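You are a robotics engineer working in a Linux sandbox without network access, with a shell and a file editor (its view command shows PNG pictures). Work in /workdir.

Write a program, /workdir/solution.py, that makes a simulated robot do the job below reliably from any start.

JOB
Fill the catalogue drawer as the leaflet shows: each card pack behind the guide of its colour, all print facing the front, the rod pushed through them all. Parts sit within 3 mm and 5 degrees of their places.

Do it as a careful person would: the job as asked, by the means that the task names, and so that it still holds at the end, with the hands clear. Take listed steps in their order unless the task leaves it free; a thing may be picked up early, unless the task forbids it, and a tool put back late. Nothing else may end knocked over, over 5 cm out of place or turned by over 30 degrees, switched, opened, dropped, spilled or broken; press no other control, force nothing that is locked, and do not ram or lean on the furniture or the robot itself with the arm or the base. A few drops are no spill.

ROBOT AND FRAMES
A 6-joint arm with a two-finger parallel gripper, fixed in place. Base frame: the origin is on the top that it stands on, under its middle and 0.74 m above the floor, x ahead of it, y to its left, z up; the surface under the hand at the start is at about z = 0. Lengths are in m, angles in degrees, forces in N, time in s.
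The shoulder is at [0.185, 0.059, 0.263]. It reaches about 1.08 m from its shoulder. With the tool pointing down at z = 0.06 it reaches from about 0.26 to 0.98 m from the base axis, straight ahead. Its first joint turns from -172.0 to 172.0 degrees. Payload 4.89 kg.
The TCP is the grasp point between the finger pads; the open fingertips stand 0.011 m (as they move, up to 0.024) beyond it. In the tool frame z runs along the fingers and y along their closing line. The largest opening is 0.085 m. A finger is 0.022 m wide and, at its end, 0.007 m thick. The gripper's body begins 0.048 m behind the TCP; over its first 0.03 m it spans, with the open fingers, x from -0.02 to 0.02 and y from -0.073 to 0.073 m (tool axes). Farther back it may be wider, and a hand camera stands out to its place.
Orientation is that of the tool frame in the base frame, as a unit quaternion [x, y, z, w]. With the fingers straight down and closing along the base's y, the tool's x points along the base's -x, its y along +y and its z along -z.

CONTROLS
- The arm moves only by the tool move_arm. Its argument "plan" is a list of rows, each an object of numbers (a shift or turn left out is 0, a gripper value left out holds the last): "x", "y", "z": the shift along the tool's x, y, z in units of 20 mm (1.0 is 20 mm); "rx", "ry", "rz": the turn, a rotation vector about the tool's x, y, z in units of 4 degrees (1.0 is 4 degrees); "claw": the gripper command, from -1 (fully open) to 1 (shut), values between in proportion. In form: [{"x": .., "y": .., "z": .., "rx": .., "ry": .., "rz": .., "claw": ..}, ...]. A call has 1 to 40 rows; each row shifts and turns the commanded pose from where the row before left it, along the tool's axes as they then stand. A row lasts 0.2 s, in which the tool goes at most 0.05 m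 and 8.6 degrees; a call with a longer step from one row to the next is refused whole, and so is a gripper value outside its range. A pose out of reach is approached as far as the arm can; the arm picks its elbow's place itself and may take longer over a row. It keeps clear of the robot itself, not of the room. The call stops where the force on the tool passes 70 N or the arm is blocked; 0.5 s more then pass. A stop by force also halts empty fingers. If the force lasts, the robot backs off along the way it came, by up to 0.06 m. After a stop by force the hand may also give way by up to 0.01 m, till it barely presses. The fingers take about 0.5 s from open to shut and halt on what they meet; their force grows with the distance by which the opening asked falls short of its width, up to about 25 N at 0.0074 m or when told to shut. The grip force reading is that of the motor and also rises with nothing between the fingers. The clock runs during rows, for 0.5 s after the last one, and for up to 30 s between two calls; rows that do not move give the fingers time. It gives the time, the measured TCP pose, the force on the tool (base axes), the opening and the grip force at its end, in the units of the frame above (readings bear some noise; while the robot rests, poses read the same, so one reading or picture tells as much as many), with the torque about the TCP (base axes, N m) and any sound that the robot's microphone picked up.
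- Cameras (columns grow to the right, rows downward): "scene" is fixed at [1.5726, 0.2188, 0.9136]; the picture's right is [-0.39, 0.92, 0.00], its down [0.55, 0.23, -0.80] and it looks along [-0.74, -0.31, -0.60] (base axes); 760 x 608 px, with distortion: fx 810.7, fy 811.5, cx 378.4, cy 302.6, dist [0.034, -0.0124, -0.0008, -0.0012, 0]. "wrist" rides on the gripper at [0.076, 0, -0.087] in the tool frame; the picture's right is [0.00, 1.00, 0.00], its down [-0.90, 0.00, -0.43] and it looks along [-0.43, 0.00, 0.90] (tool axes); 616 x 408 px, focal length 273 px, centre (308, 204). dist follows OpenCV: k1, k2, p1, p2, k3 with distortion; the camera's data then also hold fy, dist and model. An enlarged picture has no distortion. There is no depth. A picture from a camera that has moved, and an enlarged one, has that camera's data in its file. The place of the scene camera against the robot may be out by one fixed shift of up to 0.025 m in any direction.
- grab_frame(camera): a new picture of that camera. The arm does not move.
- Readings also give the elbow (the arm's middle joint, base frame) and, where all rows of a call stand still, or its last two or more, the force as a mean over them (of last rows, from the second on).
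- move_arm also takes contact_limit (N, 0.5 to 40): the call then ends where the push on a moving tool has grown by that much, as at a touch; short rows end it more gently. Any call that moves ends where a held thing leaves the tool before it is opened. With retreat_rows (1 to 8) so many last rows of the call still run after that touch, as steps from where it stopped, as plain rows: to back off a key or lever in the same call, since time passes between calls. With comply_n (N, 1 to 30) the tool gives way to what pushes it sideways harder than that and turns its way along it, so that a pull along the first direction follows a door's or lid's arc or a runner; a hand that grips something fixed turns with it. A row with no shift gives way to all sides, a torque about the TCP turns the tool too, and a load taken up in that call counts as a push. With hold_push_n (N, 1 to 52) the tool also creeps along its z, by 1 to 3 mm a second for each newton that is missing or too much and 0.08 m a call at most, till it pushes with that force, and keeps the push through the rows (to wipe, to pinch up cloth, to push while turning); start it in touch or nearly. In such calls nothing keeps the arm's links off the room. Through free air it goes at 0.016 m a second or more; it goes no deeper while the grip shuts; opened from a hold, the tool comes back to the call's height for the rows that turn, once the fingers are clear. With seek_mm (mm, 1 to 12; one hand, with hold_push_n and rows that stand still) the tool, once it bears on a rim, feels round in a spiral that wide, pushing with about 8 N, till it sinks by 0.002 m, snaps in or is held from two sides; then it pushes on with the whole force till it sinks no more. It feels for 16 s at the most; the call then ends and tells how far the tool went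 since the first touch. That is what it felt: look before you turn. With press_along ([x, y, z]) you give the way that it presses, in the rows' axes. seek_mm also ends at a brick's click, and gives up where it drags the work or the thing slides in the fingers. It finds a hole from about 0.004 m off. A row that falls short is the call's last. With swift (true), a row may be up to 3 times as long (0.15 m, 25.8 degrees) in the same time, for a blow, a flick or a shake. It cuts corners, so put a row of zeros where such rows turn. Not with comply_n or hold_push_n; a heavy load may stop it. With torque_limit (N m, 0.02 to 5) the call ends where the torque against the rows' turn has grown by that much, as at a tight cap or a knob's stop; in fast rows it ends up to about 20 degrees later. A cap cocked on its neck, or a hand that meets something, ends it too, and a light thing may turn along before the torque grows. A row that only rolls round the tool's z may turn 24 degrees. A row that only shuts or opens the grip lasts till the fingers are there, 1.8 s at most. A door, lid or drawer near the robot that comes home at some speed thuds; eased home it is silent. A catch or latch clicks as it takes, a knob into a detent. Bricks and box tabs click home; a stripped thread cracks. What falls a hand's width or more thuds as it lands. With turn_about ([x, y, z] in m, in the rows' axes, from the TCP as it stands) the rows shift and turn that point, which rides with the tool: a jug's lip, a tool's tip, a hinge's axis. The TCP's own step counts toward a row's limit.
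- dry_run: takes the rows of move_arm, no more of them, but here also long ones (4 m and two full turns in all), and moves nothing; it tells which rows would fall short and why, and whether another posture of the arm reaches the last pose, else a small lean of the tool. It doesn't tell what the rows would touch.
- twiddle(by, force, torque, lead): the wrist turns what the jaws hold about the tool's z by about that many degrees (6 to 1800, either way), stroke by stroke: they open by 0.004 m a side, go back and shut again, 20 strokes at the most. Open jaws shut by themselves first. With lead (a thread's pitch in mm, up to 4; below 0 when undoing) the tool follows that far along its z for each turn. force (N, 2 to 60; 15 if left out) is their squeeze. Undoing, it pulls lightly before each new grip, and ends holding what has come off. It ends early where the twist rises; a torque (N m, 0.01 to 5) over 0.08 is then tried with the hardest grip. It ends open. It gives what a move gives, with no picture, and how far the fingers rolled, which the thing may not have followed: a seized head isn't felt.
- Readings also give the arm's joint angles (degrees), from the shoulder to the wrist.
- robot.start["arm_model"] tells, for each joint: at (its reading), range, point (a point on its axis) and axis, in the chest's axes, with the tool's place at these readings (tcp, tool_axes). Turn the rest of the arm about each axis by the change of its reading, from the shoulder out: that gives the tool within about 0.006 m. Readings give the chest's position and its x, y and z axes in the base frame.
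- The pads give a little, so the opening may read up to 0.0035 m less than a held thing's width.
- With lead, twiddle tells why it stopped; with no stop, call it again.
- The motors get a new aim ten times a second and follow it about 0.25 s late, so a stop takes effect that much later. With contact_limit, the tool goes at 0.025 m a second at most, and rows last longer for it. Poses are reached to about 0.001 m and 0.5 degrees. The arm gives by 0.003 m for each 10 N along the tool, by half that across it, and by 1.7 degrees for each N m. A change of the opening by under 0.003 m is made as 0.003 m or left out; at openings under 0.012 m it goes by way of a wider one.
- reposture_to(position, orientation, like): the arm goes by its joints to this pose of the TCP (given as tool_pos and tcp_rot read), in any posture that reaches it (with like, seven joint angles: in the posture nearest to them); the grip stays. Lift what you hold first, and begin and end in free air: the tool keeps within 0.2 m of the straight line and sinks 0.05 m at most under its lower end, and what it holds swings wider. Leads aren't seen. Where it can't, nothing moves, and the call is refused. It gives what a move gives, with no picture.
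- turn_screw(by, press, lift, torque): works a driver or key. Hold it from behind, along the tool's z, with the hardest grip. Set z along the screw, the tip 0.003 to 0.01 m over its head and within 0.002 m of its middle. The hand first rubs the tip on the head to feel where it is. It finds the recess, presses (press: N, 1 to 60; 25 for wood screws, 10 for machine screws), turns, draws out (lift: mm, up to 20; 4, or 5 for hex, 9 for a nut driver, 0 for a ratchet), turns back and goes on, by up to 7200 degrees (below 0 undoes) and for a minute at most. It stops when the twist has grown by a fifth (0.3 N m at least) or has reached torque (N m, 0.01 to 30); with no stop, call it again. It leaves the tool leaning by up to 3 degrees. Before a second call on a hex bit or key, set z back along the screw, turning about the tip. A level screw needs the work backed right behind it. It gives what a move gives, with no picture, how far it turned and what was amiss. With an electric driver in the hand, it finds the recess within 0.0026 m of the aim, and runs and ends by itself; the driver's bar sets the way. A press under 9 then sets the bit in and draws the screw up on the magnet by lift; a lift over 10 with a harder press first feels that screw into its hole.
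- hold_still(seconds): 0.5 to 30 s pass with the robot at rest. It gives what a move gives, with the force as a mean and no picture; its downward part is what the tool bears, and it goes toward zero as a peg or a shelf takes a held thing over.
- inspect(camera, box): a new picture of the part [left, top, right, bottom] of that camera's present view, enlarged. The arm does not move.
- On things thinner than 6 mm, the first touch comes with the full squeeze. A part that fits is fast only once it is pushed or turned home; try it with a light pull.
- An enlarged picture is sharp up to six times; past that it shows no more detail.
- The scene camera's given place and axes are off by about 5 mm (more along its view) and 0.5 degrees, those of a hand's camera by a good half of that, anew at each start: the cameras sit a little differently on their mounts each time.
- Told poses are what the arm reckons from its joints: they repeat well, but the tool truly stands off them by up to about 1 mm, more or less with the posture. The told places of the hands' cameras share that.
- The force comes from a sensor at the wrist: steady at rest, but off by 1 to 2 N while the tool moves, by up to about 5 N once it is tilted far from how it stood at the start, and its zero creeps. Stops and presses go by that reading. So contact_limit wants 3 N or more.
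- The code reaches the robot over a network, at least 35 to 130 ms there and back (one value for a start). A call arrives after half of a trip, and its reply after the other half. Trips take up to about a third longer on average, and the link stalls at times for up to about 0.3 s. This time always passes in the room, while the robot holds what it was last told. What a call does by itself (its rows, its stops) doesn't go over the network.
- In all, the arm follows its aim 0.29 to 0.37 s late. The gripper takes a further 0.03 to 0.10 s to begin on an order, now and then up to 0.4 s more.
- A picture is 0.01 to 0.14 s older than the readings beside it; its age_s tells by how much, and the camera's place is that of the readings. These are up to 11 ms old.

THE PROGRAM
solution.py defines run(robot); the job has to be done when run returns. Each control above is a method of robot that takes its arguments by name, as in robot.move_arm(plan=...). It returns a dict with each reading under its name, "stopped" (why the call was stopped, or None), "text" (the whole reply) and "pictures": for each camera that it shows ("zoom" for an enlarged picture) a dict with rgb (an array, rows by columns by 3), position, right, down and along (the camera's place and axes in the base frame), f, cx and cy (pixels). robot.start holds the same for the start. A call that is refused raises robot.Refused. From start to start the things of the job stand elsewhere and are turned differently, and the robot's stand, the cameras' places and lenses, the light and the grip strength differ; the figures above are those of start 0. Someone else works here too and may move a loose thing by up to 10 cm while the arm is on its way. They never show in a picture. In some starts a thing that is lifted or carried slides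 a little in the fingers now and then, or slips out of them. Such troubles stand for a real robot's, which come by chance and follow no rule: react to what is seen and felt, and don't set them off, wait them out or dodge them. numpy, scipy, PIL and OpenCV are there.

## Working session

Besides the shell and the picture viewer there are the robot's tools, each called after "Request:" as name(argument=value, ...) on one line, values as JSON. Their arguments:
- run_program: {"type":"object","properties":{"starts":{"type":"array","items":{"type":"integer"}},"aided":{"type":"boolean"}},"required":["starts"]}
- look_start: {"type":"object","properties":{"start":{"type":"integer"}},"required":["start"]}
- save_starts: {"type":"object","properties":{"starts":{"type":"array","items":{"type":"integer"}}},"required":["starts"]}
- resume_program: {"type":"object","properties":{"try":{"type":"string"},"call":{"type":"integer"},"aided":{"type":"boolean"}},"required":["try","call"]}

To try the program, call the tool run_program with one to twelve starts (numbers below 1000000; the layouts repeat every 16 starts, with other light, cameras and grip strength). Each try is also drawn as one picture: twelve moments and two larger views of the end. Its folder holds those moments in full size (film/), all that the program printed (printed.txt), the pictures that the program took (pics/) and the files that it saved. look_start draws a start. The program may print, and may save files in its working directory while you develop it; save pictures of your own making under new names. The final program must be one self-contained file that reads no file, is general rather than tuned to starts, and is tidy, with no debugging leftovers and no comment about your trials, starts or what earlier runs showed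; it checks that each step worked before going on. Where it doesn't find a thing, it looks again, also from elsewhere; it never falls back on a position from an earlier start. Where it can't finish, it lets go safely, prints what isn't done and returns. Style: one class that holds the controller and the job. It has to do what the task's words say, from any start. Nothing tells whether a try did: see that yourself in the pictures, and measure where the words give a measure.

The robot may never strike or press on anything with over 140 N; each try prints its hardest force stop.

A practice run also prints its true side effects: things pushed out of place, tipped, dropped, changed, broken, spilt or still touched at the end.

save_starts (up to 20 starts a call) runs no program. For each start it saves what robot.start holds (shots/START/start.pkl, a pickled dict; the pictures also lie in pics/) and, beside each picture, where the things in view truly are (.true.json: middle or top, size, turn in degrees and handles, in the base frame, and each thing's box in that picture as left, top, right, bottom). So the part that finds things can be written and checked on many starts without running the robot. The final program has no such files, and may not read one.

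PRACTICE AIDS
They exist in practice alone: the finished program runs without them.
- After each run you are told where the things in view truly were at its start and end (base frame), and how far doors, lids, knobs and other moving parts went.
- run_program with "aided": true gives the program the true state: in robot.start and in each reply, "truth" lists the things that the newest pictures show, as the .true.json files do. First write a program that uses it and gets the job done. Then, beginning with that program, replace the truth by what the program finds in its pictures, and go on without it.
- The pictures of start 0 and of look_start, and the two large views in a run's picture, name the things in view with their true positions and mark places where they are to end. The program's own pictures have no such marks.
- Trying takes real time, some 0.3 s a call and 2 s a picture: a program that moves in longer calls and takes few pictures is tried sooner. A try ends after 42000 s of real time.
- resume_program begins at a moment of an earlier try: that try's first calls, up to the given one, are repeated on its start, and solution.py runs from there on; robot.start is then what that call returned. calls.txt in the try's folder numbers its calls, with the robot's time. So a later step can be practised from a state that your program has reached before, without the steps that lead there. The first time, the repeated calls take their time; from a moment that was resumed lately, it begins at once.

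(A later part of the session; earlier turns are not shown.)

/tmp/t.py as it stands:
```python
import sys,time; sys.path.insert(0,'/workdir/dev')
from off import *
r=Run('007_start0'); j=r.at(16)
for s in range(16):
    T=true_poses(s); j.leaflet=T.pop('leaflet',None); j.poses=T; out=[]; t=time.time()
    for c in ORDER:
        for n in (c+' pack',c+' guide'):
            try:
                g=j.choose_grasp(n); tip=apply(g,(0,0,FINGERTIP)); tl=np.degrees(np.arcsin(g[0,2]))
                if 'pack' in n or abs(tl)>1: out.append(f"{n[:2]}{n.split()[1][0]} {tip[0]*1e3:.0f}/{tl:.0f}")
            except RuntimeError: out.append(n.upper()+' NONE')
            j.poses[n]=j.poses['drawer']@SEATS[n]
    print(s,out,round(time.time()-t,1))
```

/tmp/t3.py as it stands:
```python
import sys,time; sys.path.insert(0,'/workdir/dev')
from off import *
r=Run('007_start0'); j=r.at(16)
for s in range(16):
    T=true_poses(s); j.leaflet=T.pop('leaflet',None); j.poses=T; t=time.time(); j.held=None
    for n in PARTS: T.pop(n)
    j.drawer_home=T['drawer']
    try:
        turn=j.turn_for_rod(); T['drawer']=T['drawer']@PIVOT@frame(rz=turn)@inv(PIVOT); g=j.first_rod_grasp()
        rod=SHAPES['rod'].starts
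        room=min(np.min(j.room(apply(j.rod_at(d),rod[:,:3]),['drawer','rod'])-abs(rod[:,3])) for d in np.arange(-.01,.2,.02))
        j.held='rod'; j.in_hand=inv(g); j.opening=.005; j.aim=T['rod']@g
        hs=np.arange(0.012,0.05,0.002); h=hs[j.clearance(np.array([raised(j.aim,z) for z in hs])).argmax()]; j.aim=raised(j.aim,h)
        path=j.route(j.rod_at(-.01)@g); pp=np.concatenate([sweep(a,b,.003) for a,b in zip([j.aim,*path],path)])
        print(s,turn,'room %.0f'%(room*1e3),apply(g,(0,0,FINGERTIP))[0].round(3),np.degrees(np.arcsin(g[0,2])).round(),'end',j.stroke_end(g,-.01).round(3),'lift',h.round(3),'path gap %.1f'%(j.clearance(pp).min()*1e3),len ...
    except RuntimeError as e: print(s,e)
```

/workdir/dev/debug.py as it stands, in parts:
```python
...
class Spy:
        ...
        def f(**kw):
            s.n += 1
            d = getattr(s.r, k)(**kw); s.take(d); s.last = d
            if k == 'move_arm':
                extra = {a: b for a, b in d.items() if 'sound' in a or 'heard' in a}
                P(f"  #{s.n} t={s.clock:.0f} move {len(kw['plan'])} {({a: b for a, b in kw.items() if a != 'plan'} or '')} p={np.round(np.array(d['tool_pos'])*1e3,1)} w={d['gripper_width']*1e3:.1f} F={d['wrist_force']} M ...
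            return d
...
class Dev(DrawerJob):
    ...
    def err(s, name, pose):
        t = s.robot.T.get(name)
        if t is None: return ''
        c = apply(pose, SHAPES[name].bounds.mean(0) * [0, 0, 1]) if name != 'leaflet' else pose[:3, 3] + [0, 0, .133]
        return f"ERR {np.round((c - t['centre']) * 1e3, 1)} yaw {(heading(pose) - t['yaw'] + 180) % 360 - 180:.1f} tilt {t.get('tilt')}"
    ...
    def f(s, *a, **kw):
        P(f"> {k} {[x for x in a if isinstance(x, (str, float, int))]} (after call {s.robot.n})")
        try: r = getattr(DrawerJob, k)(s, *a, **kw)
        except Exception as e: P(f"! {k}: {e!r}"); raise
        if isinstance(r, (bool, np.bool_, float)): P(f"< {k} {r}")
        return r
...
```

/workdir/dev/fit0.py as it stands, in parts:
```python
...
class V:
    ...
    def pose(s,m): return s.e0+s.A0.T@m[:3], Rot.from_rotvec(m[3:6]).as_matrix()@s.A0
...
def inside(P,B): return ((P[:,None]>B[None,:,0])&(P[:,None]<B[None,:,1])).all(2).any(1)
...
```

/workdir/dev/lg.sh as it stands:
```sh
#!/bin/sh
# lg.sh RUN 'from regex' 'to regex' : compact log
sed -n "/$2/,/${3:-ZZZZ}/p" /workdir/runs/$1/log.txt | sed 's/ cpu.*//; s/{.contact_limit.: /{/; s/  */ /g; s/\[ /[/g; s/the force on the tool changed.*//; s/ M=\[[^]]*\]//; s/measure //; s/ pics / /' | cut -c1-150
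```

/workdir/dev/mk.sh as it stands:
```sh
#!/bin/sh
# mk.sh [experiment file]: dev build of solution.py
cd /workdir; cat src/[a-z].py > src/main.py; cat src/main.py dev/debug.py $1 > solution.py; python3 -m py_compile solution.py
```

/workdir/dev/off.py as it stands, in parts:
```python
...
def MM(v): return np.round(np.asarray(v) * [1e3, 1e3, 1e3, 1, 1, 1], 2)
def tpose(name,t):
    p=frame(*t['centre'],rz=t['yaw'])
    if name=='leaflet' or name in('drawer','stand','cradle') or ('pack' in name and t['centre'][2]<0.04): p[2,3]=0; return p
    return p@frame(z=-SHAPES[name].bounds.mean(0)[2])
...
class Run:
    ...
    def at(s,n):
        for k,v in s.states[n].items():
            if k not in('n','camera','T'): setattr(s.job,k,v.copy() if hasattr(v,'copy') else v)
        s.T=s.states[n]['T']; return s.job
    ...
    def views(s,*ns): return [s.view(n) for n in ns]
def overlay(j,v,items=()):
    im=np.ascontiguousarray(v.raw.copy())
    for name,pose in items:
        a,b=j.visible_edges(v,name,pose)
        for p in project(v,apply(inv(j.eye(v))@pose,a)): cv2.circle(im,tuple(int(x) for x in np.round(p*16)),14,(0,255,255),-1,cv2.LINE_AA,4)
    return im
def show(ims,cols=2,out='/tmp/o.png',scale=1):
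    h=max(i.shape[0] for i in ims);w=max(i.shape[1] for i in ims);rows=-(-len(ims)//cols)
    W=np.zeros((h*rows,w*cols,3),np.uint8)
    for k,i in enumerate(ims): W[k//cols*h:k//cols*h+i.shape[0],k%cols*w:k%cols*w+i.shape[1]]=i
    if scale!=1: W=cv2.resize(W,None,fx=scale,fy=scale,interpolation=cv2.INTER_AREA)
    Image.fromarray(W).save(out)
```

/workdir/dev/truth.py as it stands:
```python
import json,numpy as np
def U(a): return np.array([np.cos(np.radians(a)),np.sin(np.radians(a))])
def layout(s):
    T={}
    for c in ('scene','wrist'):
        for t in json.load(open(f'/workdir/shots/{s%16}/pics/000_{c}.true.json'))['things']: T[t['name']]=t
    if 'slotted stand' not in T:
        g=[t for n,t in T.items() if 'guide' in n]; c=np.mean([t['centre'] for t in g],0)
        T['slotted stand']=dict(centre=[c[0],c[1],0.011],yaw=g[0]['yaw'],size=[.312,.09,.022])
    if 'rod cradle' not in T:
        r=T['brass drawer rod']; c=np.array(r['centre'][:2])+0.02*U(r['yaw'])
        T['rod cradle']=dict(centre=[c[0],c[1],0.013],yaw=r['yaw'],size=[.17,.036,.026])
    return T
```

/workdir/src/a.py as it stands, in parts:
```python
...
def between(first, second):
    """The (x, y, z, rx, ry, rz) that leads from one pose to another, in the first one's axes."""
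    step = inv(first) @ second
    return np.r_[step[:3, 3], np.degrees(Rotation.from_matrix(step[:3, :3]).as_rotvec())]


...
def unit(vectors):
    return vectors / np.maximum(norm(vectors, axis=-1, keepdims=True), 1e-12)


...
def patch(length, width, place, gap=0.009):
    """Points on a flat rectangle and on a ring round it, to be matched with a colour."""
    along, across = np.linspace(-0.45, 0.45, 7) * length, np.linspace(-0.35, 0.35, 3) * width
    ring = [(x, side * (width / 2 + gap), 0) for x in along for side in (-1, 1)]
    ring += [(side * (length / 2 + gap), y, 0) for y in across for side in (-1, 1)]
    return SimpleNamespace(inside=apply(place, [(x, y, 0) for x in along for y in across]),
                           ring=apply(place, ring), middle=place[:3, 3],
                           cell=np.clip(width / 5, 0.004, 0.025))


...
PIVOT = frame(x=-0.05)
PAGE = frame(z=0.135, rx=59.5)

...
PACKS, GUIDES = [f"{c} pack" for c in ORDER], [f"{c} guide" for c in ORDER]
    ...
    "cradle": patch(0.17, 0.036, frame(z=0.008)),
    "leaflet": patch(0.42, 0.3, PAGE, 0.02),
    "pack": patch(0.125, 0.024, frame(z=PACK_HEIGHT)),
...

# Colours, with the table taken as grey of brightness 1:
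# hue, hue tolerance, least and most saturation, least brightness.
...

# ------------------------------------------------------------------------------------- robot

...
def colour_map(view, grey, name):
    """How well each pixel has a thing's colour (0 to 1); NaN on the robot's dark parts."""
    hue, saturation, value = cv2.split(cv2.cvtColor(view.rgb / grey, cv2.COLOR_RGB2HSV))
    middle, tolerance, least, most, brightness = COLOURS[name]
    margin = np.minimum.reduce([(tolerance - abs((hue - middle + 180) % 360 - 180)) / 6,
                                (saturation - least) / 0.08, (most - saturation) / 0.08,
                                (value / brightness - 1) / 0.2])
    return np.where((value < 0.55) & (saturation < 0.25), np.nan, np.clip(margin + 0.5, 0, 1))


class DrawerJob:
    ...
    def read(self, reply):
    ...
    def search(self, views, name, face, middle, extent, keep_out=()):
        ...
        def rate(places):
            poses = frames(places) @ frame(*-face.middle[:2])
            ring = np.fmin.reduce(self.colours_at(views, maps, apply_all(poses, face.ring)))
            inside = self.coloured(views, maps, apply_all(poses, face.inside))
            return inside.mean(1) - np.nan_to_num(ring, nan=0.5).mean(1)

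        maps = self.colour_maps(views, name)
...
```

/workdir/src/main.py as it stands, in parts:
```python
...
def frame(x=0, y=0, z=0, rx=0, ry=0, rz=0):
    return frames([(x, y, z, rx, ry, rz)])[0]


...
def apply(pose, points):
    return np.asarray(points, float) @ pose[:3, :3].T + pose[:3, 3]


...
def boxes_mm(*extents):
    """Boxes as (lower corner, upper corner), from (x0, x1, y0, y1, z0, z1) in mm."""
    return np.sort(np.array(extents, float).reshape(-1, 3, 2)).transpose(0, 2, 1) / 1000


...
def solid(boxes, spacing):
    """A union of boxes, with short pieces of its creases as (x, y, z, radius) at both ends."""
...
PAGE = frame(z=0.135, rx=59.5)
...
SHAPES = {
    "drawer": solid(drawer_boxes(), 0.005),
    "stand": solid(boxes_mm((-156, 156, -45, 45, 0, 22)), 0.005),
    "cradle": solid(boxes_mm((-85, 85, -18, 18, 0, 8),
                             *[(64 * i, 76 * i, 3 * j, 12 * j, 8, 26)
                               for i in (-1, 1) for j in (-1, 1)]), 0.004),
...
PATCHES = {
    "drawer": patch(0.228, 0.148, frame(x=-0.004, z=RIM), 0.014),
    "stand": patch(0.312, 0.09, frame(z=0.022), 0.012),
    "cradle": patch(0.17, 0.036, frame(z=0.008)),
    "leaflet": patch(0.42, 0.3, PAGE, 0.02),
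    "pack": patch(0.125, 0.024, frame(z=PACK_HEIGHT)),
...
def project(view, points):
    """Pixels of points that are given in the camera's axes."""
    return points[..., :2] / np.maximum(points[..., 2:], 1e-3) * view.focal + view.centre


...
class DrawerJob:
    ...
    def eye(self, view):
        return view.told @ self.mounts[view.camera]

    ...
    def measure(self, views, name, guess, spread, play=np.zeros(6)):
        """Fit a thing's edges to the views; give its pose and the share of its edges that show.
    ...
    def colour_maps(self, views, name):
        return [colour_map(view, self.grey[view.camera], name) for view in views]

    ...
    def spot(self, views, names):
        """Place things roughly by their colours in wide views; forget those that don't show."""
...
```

View /tmp/o.png

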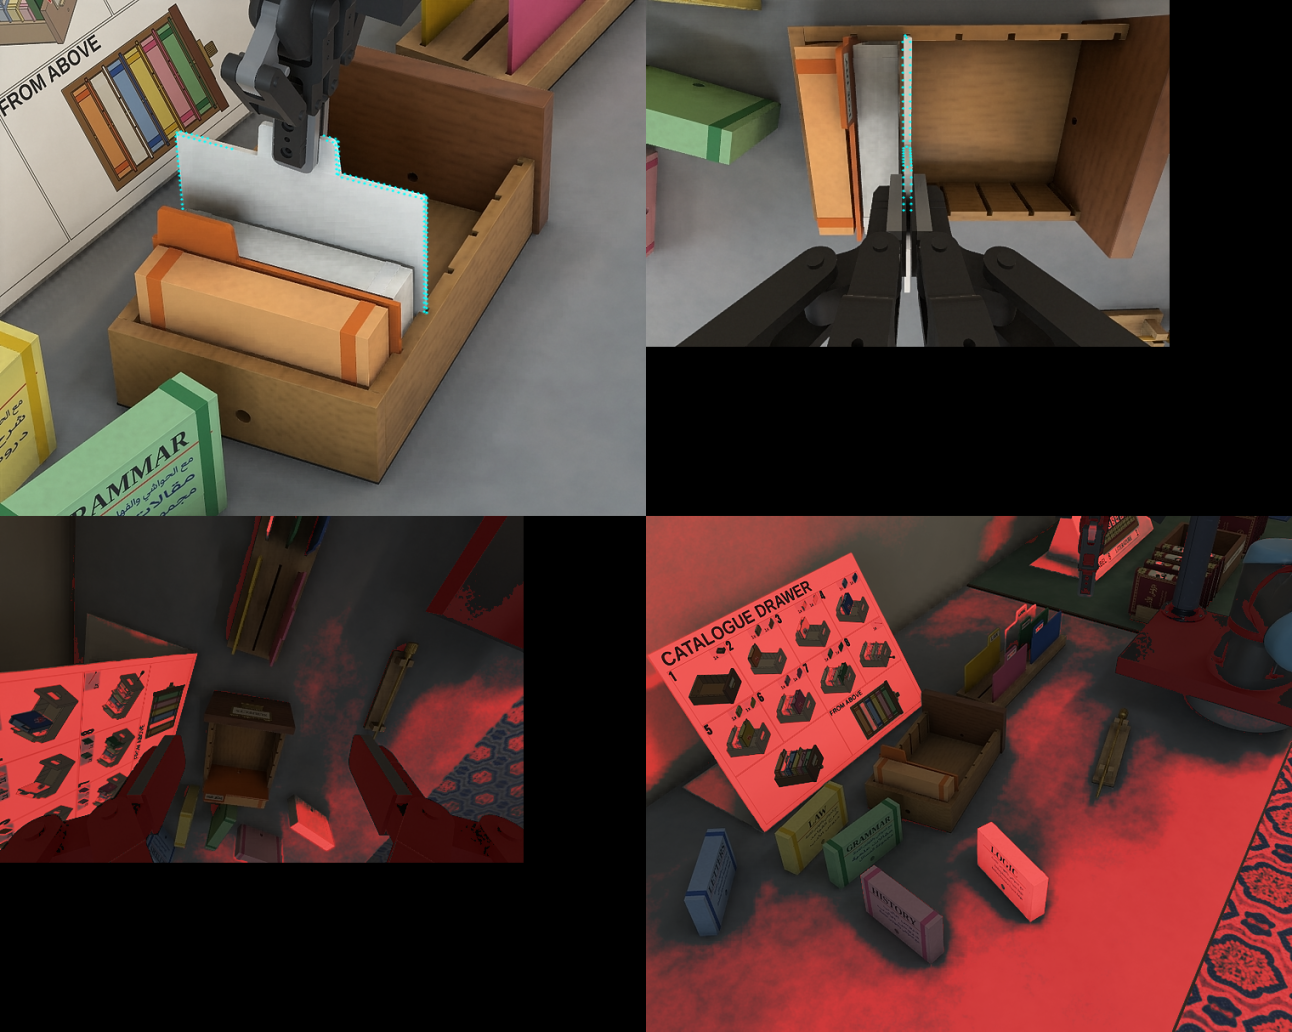

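```bash
cd /workdir && python3 - <<'E'
a=open('src/a.py').read()
i=a.index("# Colours, with the table"); k=a.index("# ------------------------------------------------------------------------------------- robot")
a=a[:i]+'''# Colours, with the table taken as grey of brightness 1: hue, hue tolerance, least and most
# saturation, and the brightnesses that are too dark and bright enough.
COLOURS = {
    "orange pack": (27, 12, 0.35, 1.1, 1.3, 1.6), "orange guide": (17, 8, 0.62, 1.1, 0.35, 0.45),
    "white pack": (0, 360, -1, 0.14, 1.15, 1.9), "white guide": (0, 360, -1, 0.16, 1.1, 1.4),
    "blue pack": (216, 20, 0.19, 1.1, 0.8, 1), "blue guide": (220, 20, 0.45, 1.1, 0.35, 0.45),
    "yellow pack": (53, 11, 0.3, 1.1, 1, 1.2), "yellow guide": (47, 9, 0.6, 1.1, 0.45, 0.55),
    "pink pack": (342, 22, 0.14, 1.1, 1.1, 1.4), "pink guide": (340, 18, 0.42, 1.1, 0.45, 0.55),
    "green pack": (128, 35, 0.15, 1.1, 0.8, 1), "green guide": (138, 30, 0.33, 1.1, 0.25, 0.35),
    "drawer": (0, 360, 0.2, 1.1, 0.18, 0.22), "stand": (0, 360, 0.25, 1.1, 0.18, 0.22),
    "cradle": (36, 16, 0.25, 1.1, 0.45, 0.55), "leaflet": (0, 360, -1, 0.14, 1, 1.8),
}

'''+a[k:]
a=a.replace("middle, tolerance, least, most, brightness = COLOURS[name]","middle, tolerance, least, most, dark, bright = COLOURS[name]")
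a=a.replace("(value / brightness - 1) / 0.2])","(value - dark) / (bright - dark) - 0.5])")
open('src/a.py','w').write(a)
E
cat > /tmp/t4.py <<'E'
import sys,time; sys.path.insert(0,'/workdir/dev')
from off import *
for d in sys.argv[1:]:
    r=Run(d); ns=sorted(r.states)
    j=r.at(ns[min(10,len(ns)-1)]); vs=r.views(*ns[:5]); out=[]
    j.leaflet=None; j.poses={'drawer':j.poses['drawer']}
    S=j.search
    def search(views,name,*a):
        p,sc=S(views,name,*a); e=between(r.true[name],p); e[5]=(e[5]+90)%180-90 if name!='leaflet' else e[5]
        out.append(f"{name[:4]} {sc:.2f}/{norm(e[:2])*1e3:.0f}/{e[5]:.0f}"); return p,sc
    j.search=search
    j.spot(vs,["leaflet","stand","cradle",*PACKS]); print(d,' '.join(out))
E
python3 /tmp/t4.py 007_start0 007_start9 008_start8 009_start8 013_start9
```

```text
007_start0 leaf 0.52/589/-90 stan 0.94/12/5 crad 0.95/2/1 oran 0.83/5/4 whit 0.92/1/0 blue 0.96/7/-2 yell 0.98/2/-0 pink 0.93/3/-2 gree 0.99/2/1
007_start9 leaf 0.50/23/-173 stan 0.88/11/-3 crad 0.98/8/2 oran 0.97/1/-0 whit 0.99/1/-0 blue 0.95/5/0 yell 0.98/5/0 pink 0.98/4/1 gree 0.99/4/1
008_start8 leaf 0.42/39/-161 stan 0.95/11/-4 crad 0.95/8/1 oran 0.90/1/0 whit 0.95/5/-0 blue 0.97/6/5 yell 0.98/4/-0 pink 0.98/3/1 gree 0.99/1/-1
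009_start8 leaf 0.66/25/-180 stan 0.97/11/-3 crad 0.97/5/-0 oran 0.94/1/0 whit 0.96/3/2 blue 0.98/5/-1 yell 0.98/4/1 pink 0.98/4/0 gree 0.99/2/-0
013_start9 leaf 0.65/112/-127 stan 0.94/11/-2 crad 0.98/5/2 oran 0.98/5/-1 whit 0.99/5/1 blue 0.97/5/2 yell 0.99/4/0 pink 0.99/2/-2 gree 0.99/0/1
```

```bash
cd /workdir && cat > /tmp/t5.py <<'E'
import sys,time; sys.path.insert(0,'/workdir/dev')
from off import *
r=Run('007_start0'); ns=sorted(r.states); j=r.at(ns[10]); vs=r.views(*ns[:5]); ims=[]
maps=j.colour_maps(vs,'leaflet'); f=PATCHES['leaflet']
for v,m in zip(vs,maps):
    im=np.ascontiguousarray((v.raw*0.5+np.nan_to_num(m)[...,None]*[120,0,0]).astype(np.uint8))
    for pts,c in ((f.inside,(0,255,0)),(f.ring,(0,255,255))):
        for p in project(v,apply(inv(j.eye(v))@r.true['leaflet'],pts)): 
            if abs(p).max()<3000: cv2.circle(im,(int(p[0]),int(p[1])),3,c,-1)
    ims.append(cv2.resize(im,(462,306)))
show(ims,3)
print(r.true['leaflet'], j.middle)
E
python3 /tmp/t5.py
```

```text
[[-1.    0.03  0.    0.55]
 [-0.03 -1.   -0.   -0.52]
 [-0.    0.    1.    0.  ]
 [ 0.    0.    0.    1.  ]] [ 0.5  -0.23]
```

View /tmp/o.png

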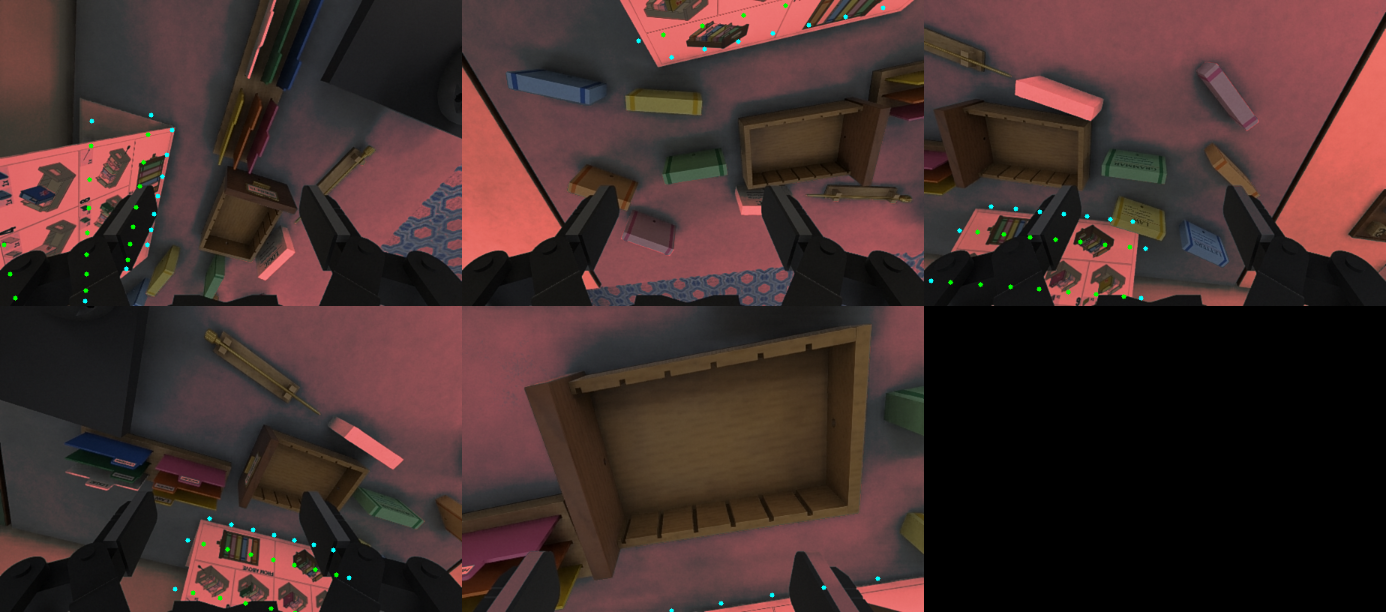

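```bash
cd /workdir && cat > /tmp/t5.py <<'E'
import sys,time; sys.path.insert(0,'/workdir/dev')
from off import *
print(layout(9)['leaflet'])
r=Run('013_start9'); ns=sorted(r.states); j=r.at(ns[11]); vs=r.views(*ns[:5]); ims=[]
best=None
for L,H in ((420,297),(400,300),(410,300),(400,280),(420,315),(400,310)):
    SHAPES['page']=solid(boxes_mm((-L/2,L/2,-H/2,H/2,-0.4,0)),0.01)
    fits=[j.measure(vs,'page',r.true['leaflet']@frame(y=-0.03)@PAGE,np.array([.008,.008,.008,2,1,1])) for _ in range(2)]
    p,m=max(fits,key=lambda f:f[1]); print(L,H,round(m,2),MM(between(r.true['leaflet'],p)))
    if best is None or m>best[0]: best=m,p,SHAPES['page']
SHAPES['page']=best[2]
show([cv2.resize(overlay(j,v,[('page',best[1])]),(616,408)) for v in (vs[0],vs[1],vs[3],vs[4])],2)
E
python3 /tmp/t5.py
```

```text
{'name': 'leaflet', 'centre': [0.55, -0.618, 0.133], 'size': [0.42, 0.193, 0.265], 'yaw': 179.0, 'tilt': 0, 'foot_top_z': [0.0, 0.265], 'box': [0, 84, 235, 393]}
420 297 0.8 [  0.31 -18.6  136.3   60.29  -0.52  -0.53]
400 300 0.79 [  0.26 -21.73 135.2   60.15  -0.12  -0.39]
410 300 0.82 [  5.52 -21.53 134.99  60.06  -0.15  -0.34]
400 280 0.79 [ -0.38 -25.94 124.19  59.87  -0.47  -0.29]
420 315 0.73 [ -0.1  -17.5  139.45  60.02  -0.22  -0.3 ]
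400 310 0.75 [ -0.16 -21.67 130.25  61.43  -0.15  -0.29]
```

View /tmp/o.png

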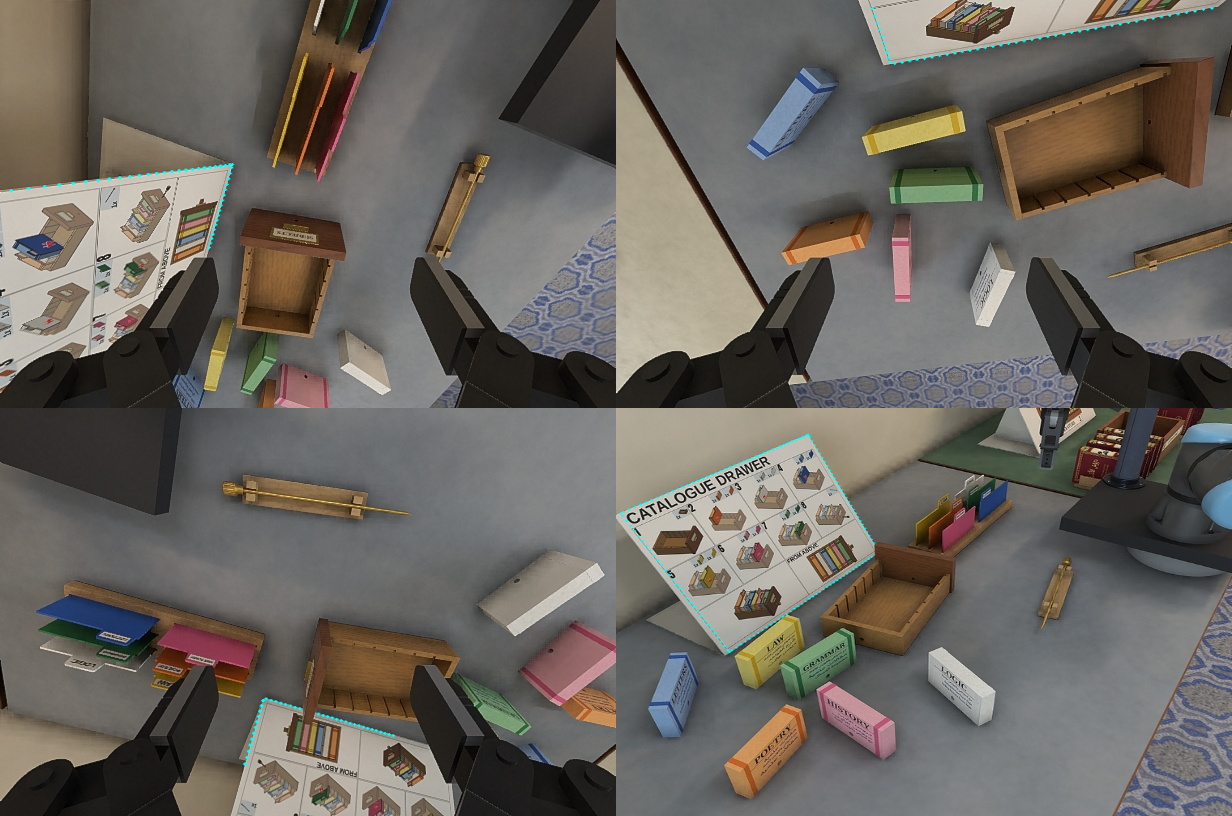

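```bash
cd /workdir && python3 - <<'E'
a=open('src/a.py').read()
a=a.replace("PAGE = frame(z=0.135, rx=59.5)","PAGE = frame(z=0.135, rx=60)")
a=a.replace('''    along, across = np.linspace(-0.45, 0.45, 7) * length, np.linspace(-0.35, 0.35, 3) * width
''','''    along = np.linspace(-1, 1, 7) * max(0.45 * length, length / 2 - gap)
    across = np.linspace(-1, 1, 3 + int(width / 0.1)) * max(0.35 * width, width / 2 - gap)
''')
a=a.replace('patch(0.42, 0.3, PAGE, 0.02)','patch(0.42, 0.3, PAGE, 0.012)')
a=a.replace('''            return inside.mean(1) - np.nan_to_num(ring, nan=0.5).mean(1)
''','''            outward = (poses[:, :2, 1] * unit(places[:, :2] - self.middle)).sum(1)
            turned_away = (name == "leaflet") & (outward < 0.7)
            return inside.mean(1) - np.nan_to_num(ring, nan=0.5).mean(1) - turned_away
''')
open('src/a.py','w').write(a)
o=open('dev/off.py').read()
o=o.replace("    if name=='leaflet' or name in","    if name=='leaflet': p=p@frame(y=-0.021)\n    if name=='leaflet' or name in")
open('dev/off.py','w').write(o)
g=open('dev/debug.py').read()
g=g.replace("else pose[:3, 3] + [0, 0, .133]","else apply(pose, [0, .021, .133])")
open('dev/debug.py','w').write(g)
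E
python3 /tmp/t4.py 007_start0 007_start9 008_start8 009_start8 013_start9; python3 /tmp/t.py; python3 /tmp/t3.py
```

```text
007_start0 leaf 0.27/100/-44 stan 0.94/11/5 crad 0.95/1/0 oran 0.83/5/4 whit 0.92/1/0 blue 0.96/7/-2 yell 0.98/2/-0 pink 0.93/3/-2 gree 0.99/2/1
007_start9 leaf 0.34/8/-1 stan 0.85/10/-1 crad 0.98/8/2 oran 0.97/1/-0 whit 0.99/1/-0 blue 0.95/5/0 yell 0.98/5/0 pink 0.98/4/1 gree 0.99/4/1
008_start8 leaf 0.23/169/-28 stan 0.95/8/-4 crad 0.95/8/1 oran 0.90/2/-0 whit 0.95/5/-0 blue 0.97/6/5 yell 0.98/4/-0 pink 0.98/3/1 gree 0.99/1/-1
009_start8 leaf 0.51/14/0 stan 0.97/10/-2 crad 0.97/5/-0 oran 0.94/1/0 whit 0.96/3/2 blue 0.98/5/-1 yell 0.98/4/1 pink 0.98/4/0 gree 0.99/2/-0
013_start9 leaf 0.56/11/-1 stan 0.95/11/-2 crad 0.98/4/0 oran 0.98/5/-1 whit 0.99/5/1 blue 0.97/5/2 yell 0.99/3/2 pink 0.99/3/-1 gree 0.99/0/1
0 ['orp 0/0', 'whp 0/0', 'blp 42/0', 'yep 0/0', 'pip 0/0', 'grp -38/0'] 0.5
1 ['orp 0/0', 'whp 0/0', 'blp -38/0', 'yep 0/0', 'pip 0/0', 'grp -38/0'] 0.5
2 ['orp 0/0', 'whp 0/0', 'whg 0/5', 'blp 38/0', 'yep 0/0', 'pip 0/0', 'grp -38/0'] 0.5
3 ['orp 0/0', 'whp 0/0', 'whg 0/20', 'blp -38/0', 'blg -42/10', 'yep 0/0', 'pip 0/0', 'grp -38/0', 'grg -42/10'] 0.7
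4 ['orp 0/0', 'whp 0/0', 'blp -38/0', 'yep 0/0', 'pip 0/0', 'grp -38/0'] 0.6
5 ['orp 0/0', 'whp 0/0', 'blp 42/-5', 'yep 0/0', 'pip 0/0', 'grp -38/0'] 0.5
6 ['orp 0/0', 'whp 0/0', 'whg 0/15', 'blp 38/0', 'yep 0/0', 'pip 0/0', 'grp -38/0'] 0.5
7 ['orp 0/0', 'whp 0/0', 'blp 38/0', 'yep 0/0', 'pip 0/0', 'grp -38/0'] 0.5
8 ['orp 0/0', 'whp 0/0', 'whg 0/25', 'blp 38/0', 'blg -42/15', 'yep 0/0', 'pip 0/0', 'grp -38/0', 'grg -42/15'] 0.7
9 ['orp 0/0', 'whp 0/0', 'blp 42/-20', 'yep 0/0', 'pip 0/0', 'grp -38/0'] 0.6
10 ['orp 0/0', 'whp 0/0', 'blp 38/0', 'yep 0/0', 'pip 0/0', 'grp -38/0'] 0.5
11 ['orp 0/0', 'whp 0/0', 'blp 38/0', 'yep 0/0', 'pip 0/0', 'grp -38/0'] 0.6
12 ['orp 0/0', 'whp 0/0', 'blp 45/0', 'yep 0/0', 'pip 0/0', 'grp -38/0'] 0.5
13 ['orp 0/0', 'whp 0/0', 'blp 38/0', 'yep 0/0', 'pip 0/0', 'grp -38/0'] 0.5
14 ['orp 0/0', 'whp 0/0', 'whg 0/10', 'blp 50/0', 'blg -42/5', 'yep 0/0', 'pip 0/0', 'grp -38/0', 'grg -42/5'] 0.5
15 ['orp 0/0', 'whp 0/0', 'blp -38/0', 'yep 0/0', 'pip 0/0', 'grp -38/0'] 0.5
0 0 room 22 0.02 0.0 end 0.118 lift 0.05 path gap 10.1 23 0.5
1 -6 room 24 0.02 0.0 end 0.118 lift 0.05 path gap 10.1 12 0.3
2 -18 room 25 -0.012 0.0 end 0.086 lift 0.05 path gap 3.9 8 0.9
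3 16 room 23 -0.012 5.0 end 0.076 lift 0.016 path gap 7.8 18 1.9
4 -6 room 21 0.012 0.0 end 0.11 lift 0.05 path gap 10.0 16 0.3
5 -10 room 22 0.02 0.0 end 0.118 lift 0.05 path gap 10.1 18 0.5
6 0 room 27 -0.02 0.0 end 0.078 lift 0.028 path gap 5.1 7 1.0
7 -4 room 28 -0.012 0.0 end 0.086 lift 0.018 path gap 9.4 11 0.5
8 2 room 25 0.012 0.0 end 0.11 lift 0.05 path gap 10.0 16 0.4
9 -14 room 25 0.02 0.0 end 0.118 lift 0.046 path gap 10.0 9 0.3
10 0 room 32 0.004 0.0 end 0.102 lift 0.03 path gap 10.1 9 1.0
11 -6 room 27 0.02 0.0 end 0.118 lift 0.016 path gap 7.2 8 0.5
12 18 room 27 -0.012 5.0 end 0.076 lift 0.018 path gap 10.0 27 0.6
13 -12 room 25 0.02 0.0 end 0.118 lift 0.05 path gap 10.0 7 0.0
14 -4 room 24 0.02 0.0 end 0.118 lift 0.05 path gap 8.2 8 0.3
15 -20 room 27 0.004 0.0 end 0.102 lift 0.038 path gap 10.1 4 0.0
```

```bash
cd /workdir && dev/mk.sh && echo ok
```

```text
ok
```

Request:
run_program(starts=[25], aided=true)

```text
start 25: the program ran to its end; ended at 675 s after 435 calls; force stops 0; side effects: none; picture: runs/014_start25/film.png
truly, at the start (base frame, m): catalogue drawer middle [0.504, -0.377, 0.044], turned -171.0 degrees; green card pack middle [0.721, -0.361, 0.038], turned 172.0 degrees; green guide board middle [0.071, -0.43, 0.053], turned -179.0 degrees; pink card pack middle [0.795, -0.24, 0.038], turned 80.0 degrees; pink guide board middle [0.23, -0.397, 0.053], turned -179.0 degrees; yellow card pack middle [0.736, -0.444, 0.038], turned -176.0 degrees; yellow guide board middle [0.232, -0.457, 0.053], turned -179.0 degrees; blue card pack middle [0.886, -0.491, 0.038], turned -145.0 degrees; blue guide board middle [0.071, -0.4, 0.053], turned -179.0 degrees; white card pack middle [0.656, -0.156, 0.038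], turned 66.0 degrees; white guide board middle [0.072, -0.46, 0.053], turned -179.0 degrees; orange card pack middle [0.902, -0.301, 0.038], turned -175.0 degrees; orange guide board middle [0.231, -0.427, 0.053], turned -179.0 degrees; brass drawer rod middle [0.318, -0.146, 0.022], turned -168.0 degrees; rod cradle middle [0.299, -0.15, 0.013], turned -168.0 degrees
truly, at the end (base frame, m): catalogue drawer middle [0.504, -0.377, 0.044], turned -171.0 degrees; green card pack middle [0.433, -0.388, 0.044], turned -81.0 degrees; green guide board middle [0.418, -0.391, 0.054], turned -81.0 degrees; pink card pack middle [0.466, -0.382, 0.044], turned -81.0 degrees; pink guide board middle [0.45, -0.386, 0.054], turned -81.0 degrees; yellow card pack middle [0.499, -0.377, 0.044], turned -81.0 degrees; yellow guide board middle [0.482, -0.381, 0.054], turned -81.0 degrees; blue card pack middle [0.532, -0.374, 0.044], turned -80.0 degrees; blue guide board middle [0.515, -0.376, 0.054], turned -81.0 degrees; white card pack middle [0.564, -0.367, 0.044], turned -81.0 degrees; white guide board middle [0.548, -0.37, 0.054], turned -81.0 degrees; orange card pack middle [0.597, -0.363, 0.044], turned -81.0 degrees; orange guide board middle [0.58, -0.365, 0.054], turned -81.0 degrees; brass drawer rod middle [0.318, -0.146, 0.022], turned -168.0 degrees; leaflet middle [0.55, -0.618, 0.133], turned 179.0 degrees; slotted stand middle [0.151, -0.428, 0.011], turned -179.0 degrees
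Trying again: the orange guide doesn't go into its grooves.
Trying again: the green guide doesn't sit in its place.
Trying again: the green guide isn't to be seen.
  raise RuntimeError(f"the {name} isn't to be seen")
RuntimeError: the green guide isn't to be seen

clock 674.9 calls 435 pics 183
```

```bash
cd /workdir && grep -E "^(search|SITS|!|GRASP|calib)" runs/014_start25/log.txt | sed 's/ cpu.*//; s/  */ /g' | head -42; dev/lg.sh 014_start25 'file_part..\(.orange guide\)' 'SITS' | head -90
```

```text
search drawer score 0.97 at [ 501.4 -382.29 0. ] ERR [-2.6 -5.3 0. ] yaw 2.2 tilt 0
calibrate wrist pics [13, 15, 17, 19] mount [ 2.64 0.29 0.01 0.21 -0.09 -0.09] ERR [ 0.6 0.5 -0. ] yaw 0.2 tilt 0
calibrate scene pics [20] mount [15.06 1.95 3.07 -0.44 0.33 0.27] ERR [ 0.6 0.5 -0. ] yaw 0.2 tilt 0
search leaflet score 0.65 at [ 551.24 -609.64 0. ] ERR [ 0.6 -12.6 0. ] yaw -0.8 tilt 0
search stand score 0.98 at [ 146.56 -423.92 0. ] ERR [-4.4 4.1 0. ] yaw 179.2 tilt 0
search cradle score 0.97 at [ 292.8 -149.63 0. ] ERR [-6.2 0.4 0. ] yaw 2.2 tilt 0
search orange pack score 0.92 at [ 903.66 -299.55 0. ] ERR [ 1.7 1.5 -0.5] yaw -178.0 tilt 0
search white pack score 0.99 at [ 657.68 -151.88 0. ] ERR [ 1.7 4.1 -0.5] yaw -0.7 tilt 0
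search blue pack score 0.92 at [ 879.62 -486.92 0. ] ERR [-6.4 4.1 -0.5] yaw -177.9 tilt 0
search yellow pack score 0.99 at [ 733.04 -442.26 0. ] ERR [-3. 1.7 -0.5] yaw 179.7 tilt 0
search pink pack score 0.99 at [ 793.39 -241.01 0. ] ERR [-1.6 -1. -0.5] yaw -179.4 tilt 0
search green pack score 0.99 at [ 720.63 -359.82 0. ] ERR [-0.4 1.2 -0.5] yaw 177.7 tilt 0
GRASP orange pack [ 0. 0. 63.] tilt 0.0 dir 1.0
SITS orange pack True [ 0.79 0.25 -0.05 -0.07 0.03 0.13]
GRASP orange guide [42.5 0. 80. ] tilt 0.0 dir 1.0
! lower_guide: RuntimeError("the orange guide doesn't go into its grooves")
! file_part: RuntimeError("the orange guide doesn't go into its grooves")
SITS orange guide True [ 0.13 -0.01 0.53 -0.13 -0.18 0.2 ]
GRASP white pack [ 0. 0. 63.] tilt 0.0 dir 1.0
SITS white pack True [ 0.22 -0.21 0.01 -0.15 -0.05 0.09]
GRASP white guide [ 0. 0. 80.] tilt 0.0 dir 1.0
SITS white guide True [-0.23 0.39 0.35 -0.18 -0.22 0.01]
GRASP blue pack [45. 0. 63.] tilt -20.0 dir 1.0
SITS blue pack True [ 1.04 0.25 -0.05 -0.06 0.06 0.51]
GRASP blue guide [-42.5 0. 80. ] tilt 0.0 dir 1.0
SITS blue guide True [ 0.64 -0.07 0.51 -0.18 0.02 -0.11]
GRASP yellow pack [ 0. 0. 63.] tilt 0.0 dir 1.0
SITS yellow pack True [-0.21 0.58 -0.13 -0.03 -0.05 0.09]
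GRASP yellow guide [42.5 0. 80. ] tilt 0.0 dir 1.0
SITS yellow guide True [ 0.56 -0.39 0.22 -0.22 -0.15 0.12]
GRASP pink pack [ 0. 0. 63.] tilt 0.0 dir 1.0
SITS pink pack True [-0.8 0.12 -0.09 -0.14 -0.04 0.16]
GRASP pink guide [ 0. 0. 80.] tilt 0.0 dir 1.0
SITS pink guide True [ 0.1 0.44 0.49 -0.09 -0.17 0.19]
GRASP green pack [-37.5 0. 63. ] tilt 0.0 dir 1.0
SITS green pack True [-0.43 -1.02 -0.04 -0.31 -0.08 0.26]
GRASP green guide [-42.5 0. 83. ] tilt 0.0 dir 1.0
SITS green guide False [ 0.79 0.3 -2.96 -0.26 -0.05 -0.09]
! file_part: RuntimeError("the green guide doesn't sit in its place")
search leaflet score 0.62 at [ 535.17 -612.41 0. ] ERR [-15.5 -15.4 0. ] yaw -0.8 tilt 0
search drawer score 0.84 at [ 467.07 -373.49 0. ] ERR [-36.9 3.5 0. ] yaw 1.3 tilt 0
search stand score 0.98 at [ 160.41 -418.87 0. ] ERR [9.4 9.1 0. ] yaw 0.6 tilt 0
> file_part ['orange guide'] (after call 41)
> locate_guides [] (after call 41)
 #42 t=82 move 25 p=[145.8 -375.9 245.6] w=28.4 F=[0.8, 0.2, -0.7] 
 #44 t=86 move 20 p=[186. -483.3 245. ] w=28.4 F=[-0.5, 0.8, -0.1] 
stand [43, 45] match 0.85 moved [4.61 -3.53 0.24 0.24 -0.02 1.11] ERR [0.2 0.5 0.2] yaw -179.7 tilt 0
orange guide [43, 45] match 0.62 moved [0.51 -0.36 1.23 -0.07 -0.4 -0.55] ERR [0.3 1.1 1.2] yaw 179.8 tilt 0
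orange guide [43, 45] match 0.90 moved [-0.14 0.78 1.32 0.26 0.05 -0.04] ERR [0.3 0.9 1.3] yaw 0.3 tilt 0
white guide [43, 45] match 0.90 moved [0.31 -0.5 1.16 -0.18 -0.1 0.12] ERR [0.1 0.4 1.2] yaw -179.5 tilt 0
white guide [43, 45] match 0.90 moved [-0.31 0.51 1.16 0.2 0.11 0.12] ERR [0.1 0.4 1.2] yaw 0.5 tilt 0
blue guide [43, 45] match 0.52 moved [0.01 -1.12 0.94 -0.28 0.07 -0.21] ERR [-0.4 -0.2 0.9] yaw -179.9 tilt 0
blue guide [43, 45] match 0.89 moved [-0.04 1.16 0.92 0.32 0.07 -0.16] ERR [-0.5 -0.2 0.9] yaw 0.2 tilt 0
yellow guide [43, 45] match 0.55 moved [-0.16 -0.26 1.19 -0.02 -0.23 -0.15] ERR [-0.5 1.2 1.2] yaw -179.8 tilt 0
yellow guide [43, 45] match 0.88 moved [-0.08 0.2 1.13 -0.02 0.05 -0.11] ERR [-0.1 1.2 1.1] yaw 0.2 tilt 0
pink guide [43, 45] match 0.91 moved [0.5 -0.9 1.27 -0.19 -0.18 0.12] ERR [0.8 0.7 1.3] yaw -179.5 tilt 0
pink guide [43, 45] match 0.91 moved [-0.49 0.91 1.26 0.19 0.16 0.12] ERR [0.8 0.7 1.3] yaw 0.5 tilt 0
green guide [43, 45] match 0.57 moved [-0.07 0.13 0.95 0.25 0.21 0.43] ERR [0.3 0.6 1. ] yaw -179.2 tilt 0
green guide [43, 45] match 0.88 moved [-0.12 0.32 0.99 0.01 0.18 0.07] ERR [0.2 0.4 1. ] yaw 0.4 tilt 0
ink white guide [[nan, 0.01], [nan, nan]]
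facing white guide ERR [0.1 0.4 1.2] yaw 0.5 tilt 0
ink pink guide [[0.16, nan], [nan, 0.02]]
facing pink guide ERR [0.8 0.7 1.3] yaw 0.5 tilt 0
GRASP orange guide [42.5 0. 80. ] tilt 0.0 dir 1.0
> pick ['orange guide'] (after call 45)
 #46 t=89 move 1 p=[185.9 -483.2 245. ] w=13.6 F=[-0.3, 1.1, -0.3] 
 #47 t=92 move 9 p=[188.2 -427.2 151.1] w=13.2 F=[-0.8, 0.7, 0.6] 
orange guide [48] match 0.92 moved [0.55 -0.01 -0. -0.32 0.01 0.02] ERR [-0.3 0.6 1.3] yaw 0.3 tilt 0
 #49 t=95 move 8 {4} p=[188. -427.6 110.7] w=13.2 F=[0.2, 0.4, 0.2] 
 #50 t=96 move 1 p=[188. -427.6 110.8] w=2.8 F=[0.2, 0.3, 0.6] 
 #51 t=98 move 5 p=[188.2 -427.9 135.7] w=2.8 F=[-0.1, 0.4, -0.6] 
 #52 t=100 move 7 p=[188.1 -427.6 237.3] w=2.8 F=[-0.3, 0.2, -1.1] 
 #53 t=104 move 14 p=[587.5 -406.7 229.8] w=2.8 F=[-0.4, 0.9, -0.7] 
drawer [54, 56] match 0.90 moved [-0.08 -0.08 0.01 -0.01 0.01 -0.02] ERR [0.7 0.5 0. ] yaw 0.2 tilt 0
orange guide [54, 55] match 0.92 moved [-1.18 0.46 -1.15 0.35 0.11 -0.28] ERR [0.8 0.5 1. ] yaw -0.3 tilt 0
HOLD orange guide tool in part [43.47 -0.41 -105.04 -0.35 0.11 -0.28] vs seat [-1.01 1.06 118.45 0.36 0.26 -0.45]
> lower_guide [] (after call 56)
 #57 t=108 move 13 {4} p=[587.5 -407.6 162.5] w=2.8 F=[-0.2, 0.9, 0.0] 
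 feel True vs seat [0.12 -0.37 51.06 -0.14 0.14 0.04]
drawer [58, 60] match 0.89 moved [0.21 0.02 0.01 -0.02 -0.04 0.03] ERR [0.5 0.4 0. ] yaw 0.2 tilt 0
orange guide [58, 59] match 0.93 moved [0.36 0.47 0.59 -0.41 -0.22 0.11] ERR [0.8 0.3 1.2] yaw -0.7 tilt 0
HOLD orange guide tool in part [43.51 0.89 -104.28 0.06 -0.11 -0.18] vs seat [0.5 0.27 51.71 -0.51 -0.09 0.12]
> enter_grooves [0] (after call 60)
 #61 t=110 move 4 {4} p=[586.7 -408. 158.3] w=2.8 F=[-0.3, 1.1, 0.2] 
 feel True vs seat [0.68 0.17 47.55 -0.1 -0.04 0.12]
 #62 t=112 move 8 {3.5} p=[586.8 -408.7 155.7] w=2.8 F=[-0.2, -0.3, 0.9] stopped in row 6: 
 feel False vs seat [1.38 0.16 44.95 -0.1 -0.04 0.12]
< enter_grooves False
 #63 t=114 move 3 p=[586.3 -407.9 162.7] w=2.8 F=[0.3, 0.6, -1.3] 
drawer [64, 66] match 0.89 moved [-0.11 -0.05 0.07 -0.02 -0.02 -0.01] ERR [0.6 0.5 0.1] yaw 0.2 tilt 0
orange guide [64, 65] match 0.93 moved [-0.29 0.39 -0.35 0.52 0.22 -0.11] ERR [1. 0.2 1.1] yaw -0.8 tilt 0
HOLD orange guide tool in part [43.4 0.25 -104.8 -0.46 0.11 -0.29] vs seat [0.27 0.08 51.52 0.41 0.18 0.02]
> enter_grooves [0] (after call 66)
 #67 t=116 move 4 {4} p=[586.9 -407.7 159.2] w=2.8 F=[0.1, 0.5, -0.1] 
 feel True vs seat [0.26 -0.04 47.98 0. 0.13 0.02]
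 #68 t=118 move 8 {3.5} p=[586.9 -407.7 157.9] w=2.8 F=[0.0, 0.8, 0.6] stopped in row 5: 
 feel False vs seat [0.26 -0.04 46.68 0. 0.13 0.02]
< enter_grooves False
 #69 t=119 move 3 p=[587. -407.7 163. ] w=2.8 F=[-0.3, 0.5, -0.3] 
drawer [70, 72] match 0.89 moved [0.12 0.06 -0.06 -0.02 -0.02 0.02] ERR [0.5 0.4 -0.1] yaw 0.2 tilt 0
orange guide [70, 71] match 0.94 moved [0.34 -0.46 -0.23 -0.1 -0.11 -0.01] ERR [-0.1 1. 1.1] yaw -0.8 tilt 0
HOLD orange guide tool in part [43.26 -0.03 -104.94 -0.36 0. -0.3 ] vs seat [0.57 -0.29 51.67 -0.1 0.02 -0.01]
> enter_grooves [-0.0005] (after call 72)
 #73 t=122 move 5 {4} p=[587.8 -407.3 159. ] w=2.8 F=[0.3, 0.5, -0.1] 
 feel True vs seat [0.31 0.57 47.67 -0.1 0.02 -0.01]
 #74 t=124 move 8 {3.5} p=[587.9 -408. 156.5] w=2.8 F=[0.4, -0.3, 0.2] stopped in row 6: 
 feel False vs seat [1.31 0.53 45.05 -0.11 -0.14 -0. ]
< enter_grooves False
 #75 t=125 move 3 p=[588. -408. 164.1] w=2.8 F=[0.3, 1.0, -1.0] 
drawer [76, 78] match 0.89 moved [0.05 0.06 -0.12 -0.02 -0.02 0. ] ERR [0.5 0.3 -0.1] yaw 0.2 tilt 0
orange guide [76, 77] match 0.94 moved [-0.2 -0.08 -0.25 0.1 0.04 0.09] ERR [0.7 0.9 0.9] yaw -0.7 tilt 0
HOLD orange guide tool in part [43.38 -0.21 -105.23 -0.46 0.04 -0.2 ] vs seat [0.77 0.62 52.59 -0. 0.06 0.09]
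> enter_grooves [0.0005] (after call 78)
 #79 t=127 move 4 {4} p=[587.2 -408.1 160. ] w=2.8 F=[0.2, 0.8, -0.3] 
 feel True vs seat [0.74 -0.19 48.49 -0. 0.06 0.09]
 #80 t=129 move 4 {4} p=[586.7 -407.4 159.4] w=2.8 F=[0.3, 0.5, 0.2] 
 feel True vs seat [-0.03 -0.57 47.89 -0. 0.06 0.09]
 #81 t=130 move 8 {3.5} p=[586.8 -407.5 157.8] w=2.8 F=[0.7, 0.4, 0.8] stopped in row 6: 
 feel False vs seat [0.24 -0.35 46.22 0.07 -0.03 0.09]
< enter_grooves False
 #82 t=132 move 3 p=[586.6 -407.5 163.2] w=2.8 F=[-0.5, 0.5, -1.3] 
drawer [83, 85] match 0.88 moved [-0.02 -0.07 0.02 -0. -0.04 -0. ] ERR [0.5 0.4 0. ] yaw 0.2 tilt 0
orange guide [83, 84] match 0.94 moved [0.28 0.13 0.16 -0.08 -0.08 -0.08] ERR [0.6 0.2 1.2] yaw -0.8 tilt 0
HOLD orange guide tool in part [43.25 0. -105.01 -0.38 -0.04 -0.29] vs seat [0.41 -0.59 51.73 -0.06 -0. 0.01]
> enter_grooves [0] (after call 85)
 #86 t=134 move 5 {4} p=[587.1 -407.2 159.2] w=2.8 F=[-0.5, 0.0, -1.1] 
 feel True vs seat [0.2 -0.05 47.73 -0.06 -0. 0.01]
 #87 t=136 move 8 {3.5} p=[587.2 -407.6 157.9] w=2.8 F=[-0.1, 0.6, 1.1] stopped in row 5: 
 feel False vs seat [0.18 0.17 46.61 0.03 0.23 0.01]
< enter_grooves False
 #88 t=138 move 3 p=[587.1 -407.5 163.2] w=2.8 F=[0.5, 1.3, -0.9] 
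drawer [89, 91] match 0.88 moved [-0.05 -0.03 0.05 -0.01 -0.04 -0.01] ERR [0.5 0.5 0. ] yaw 0.2 tilt 0
```

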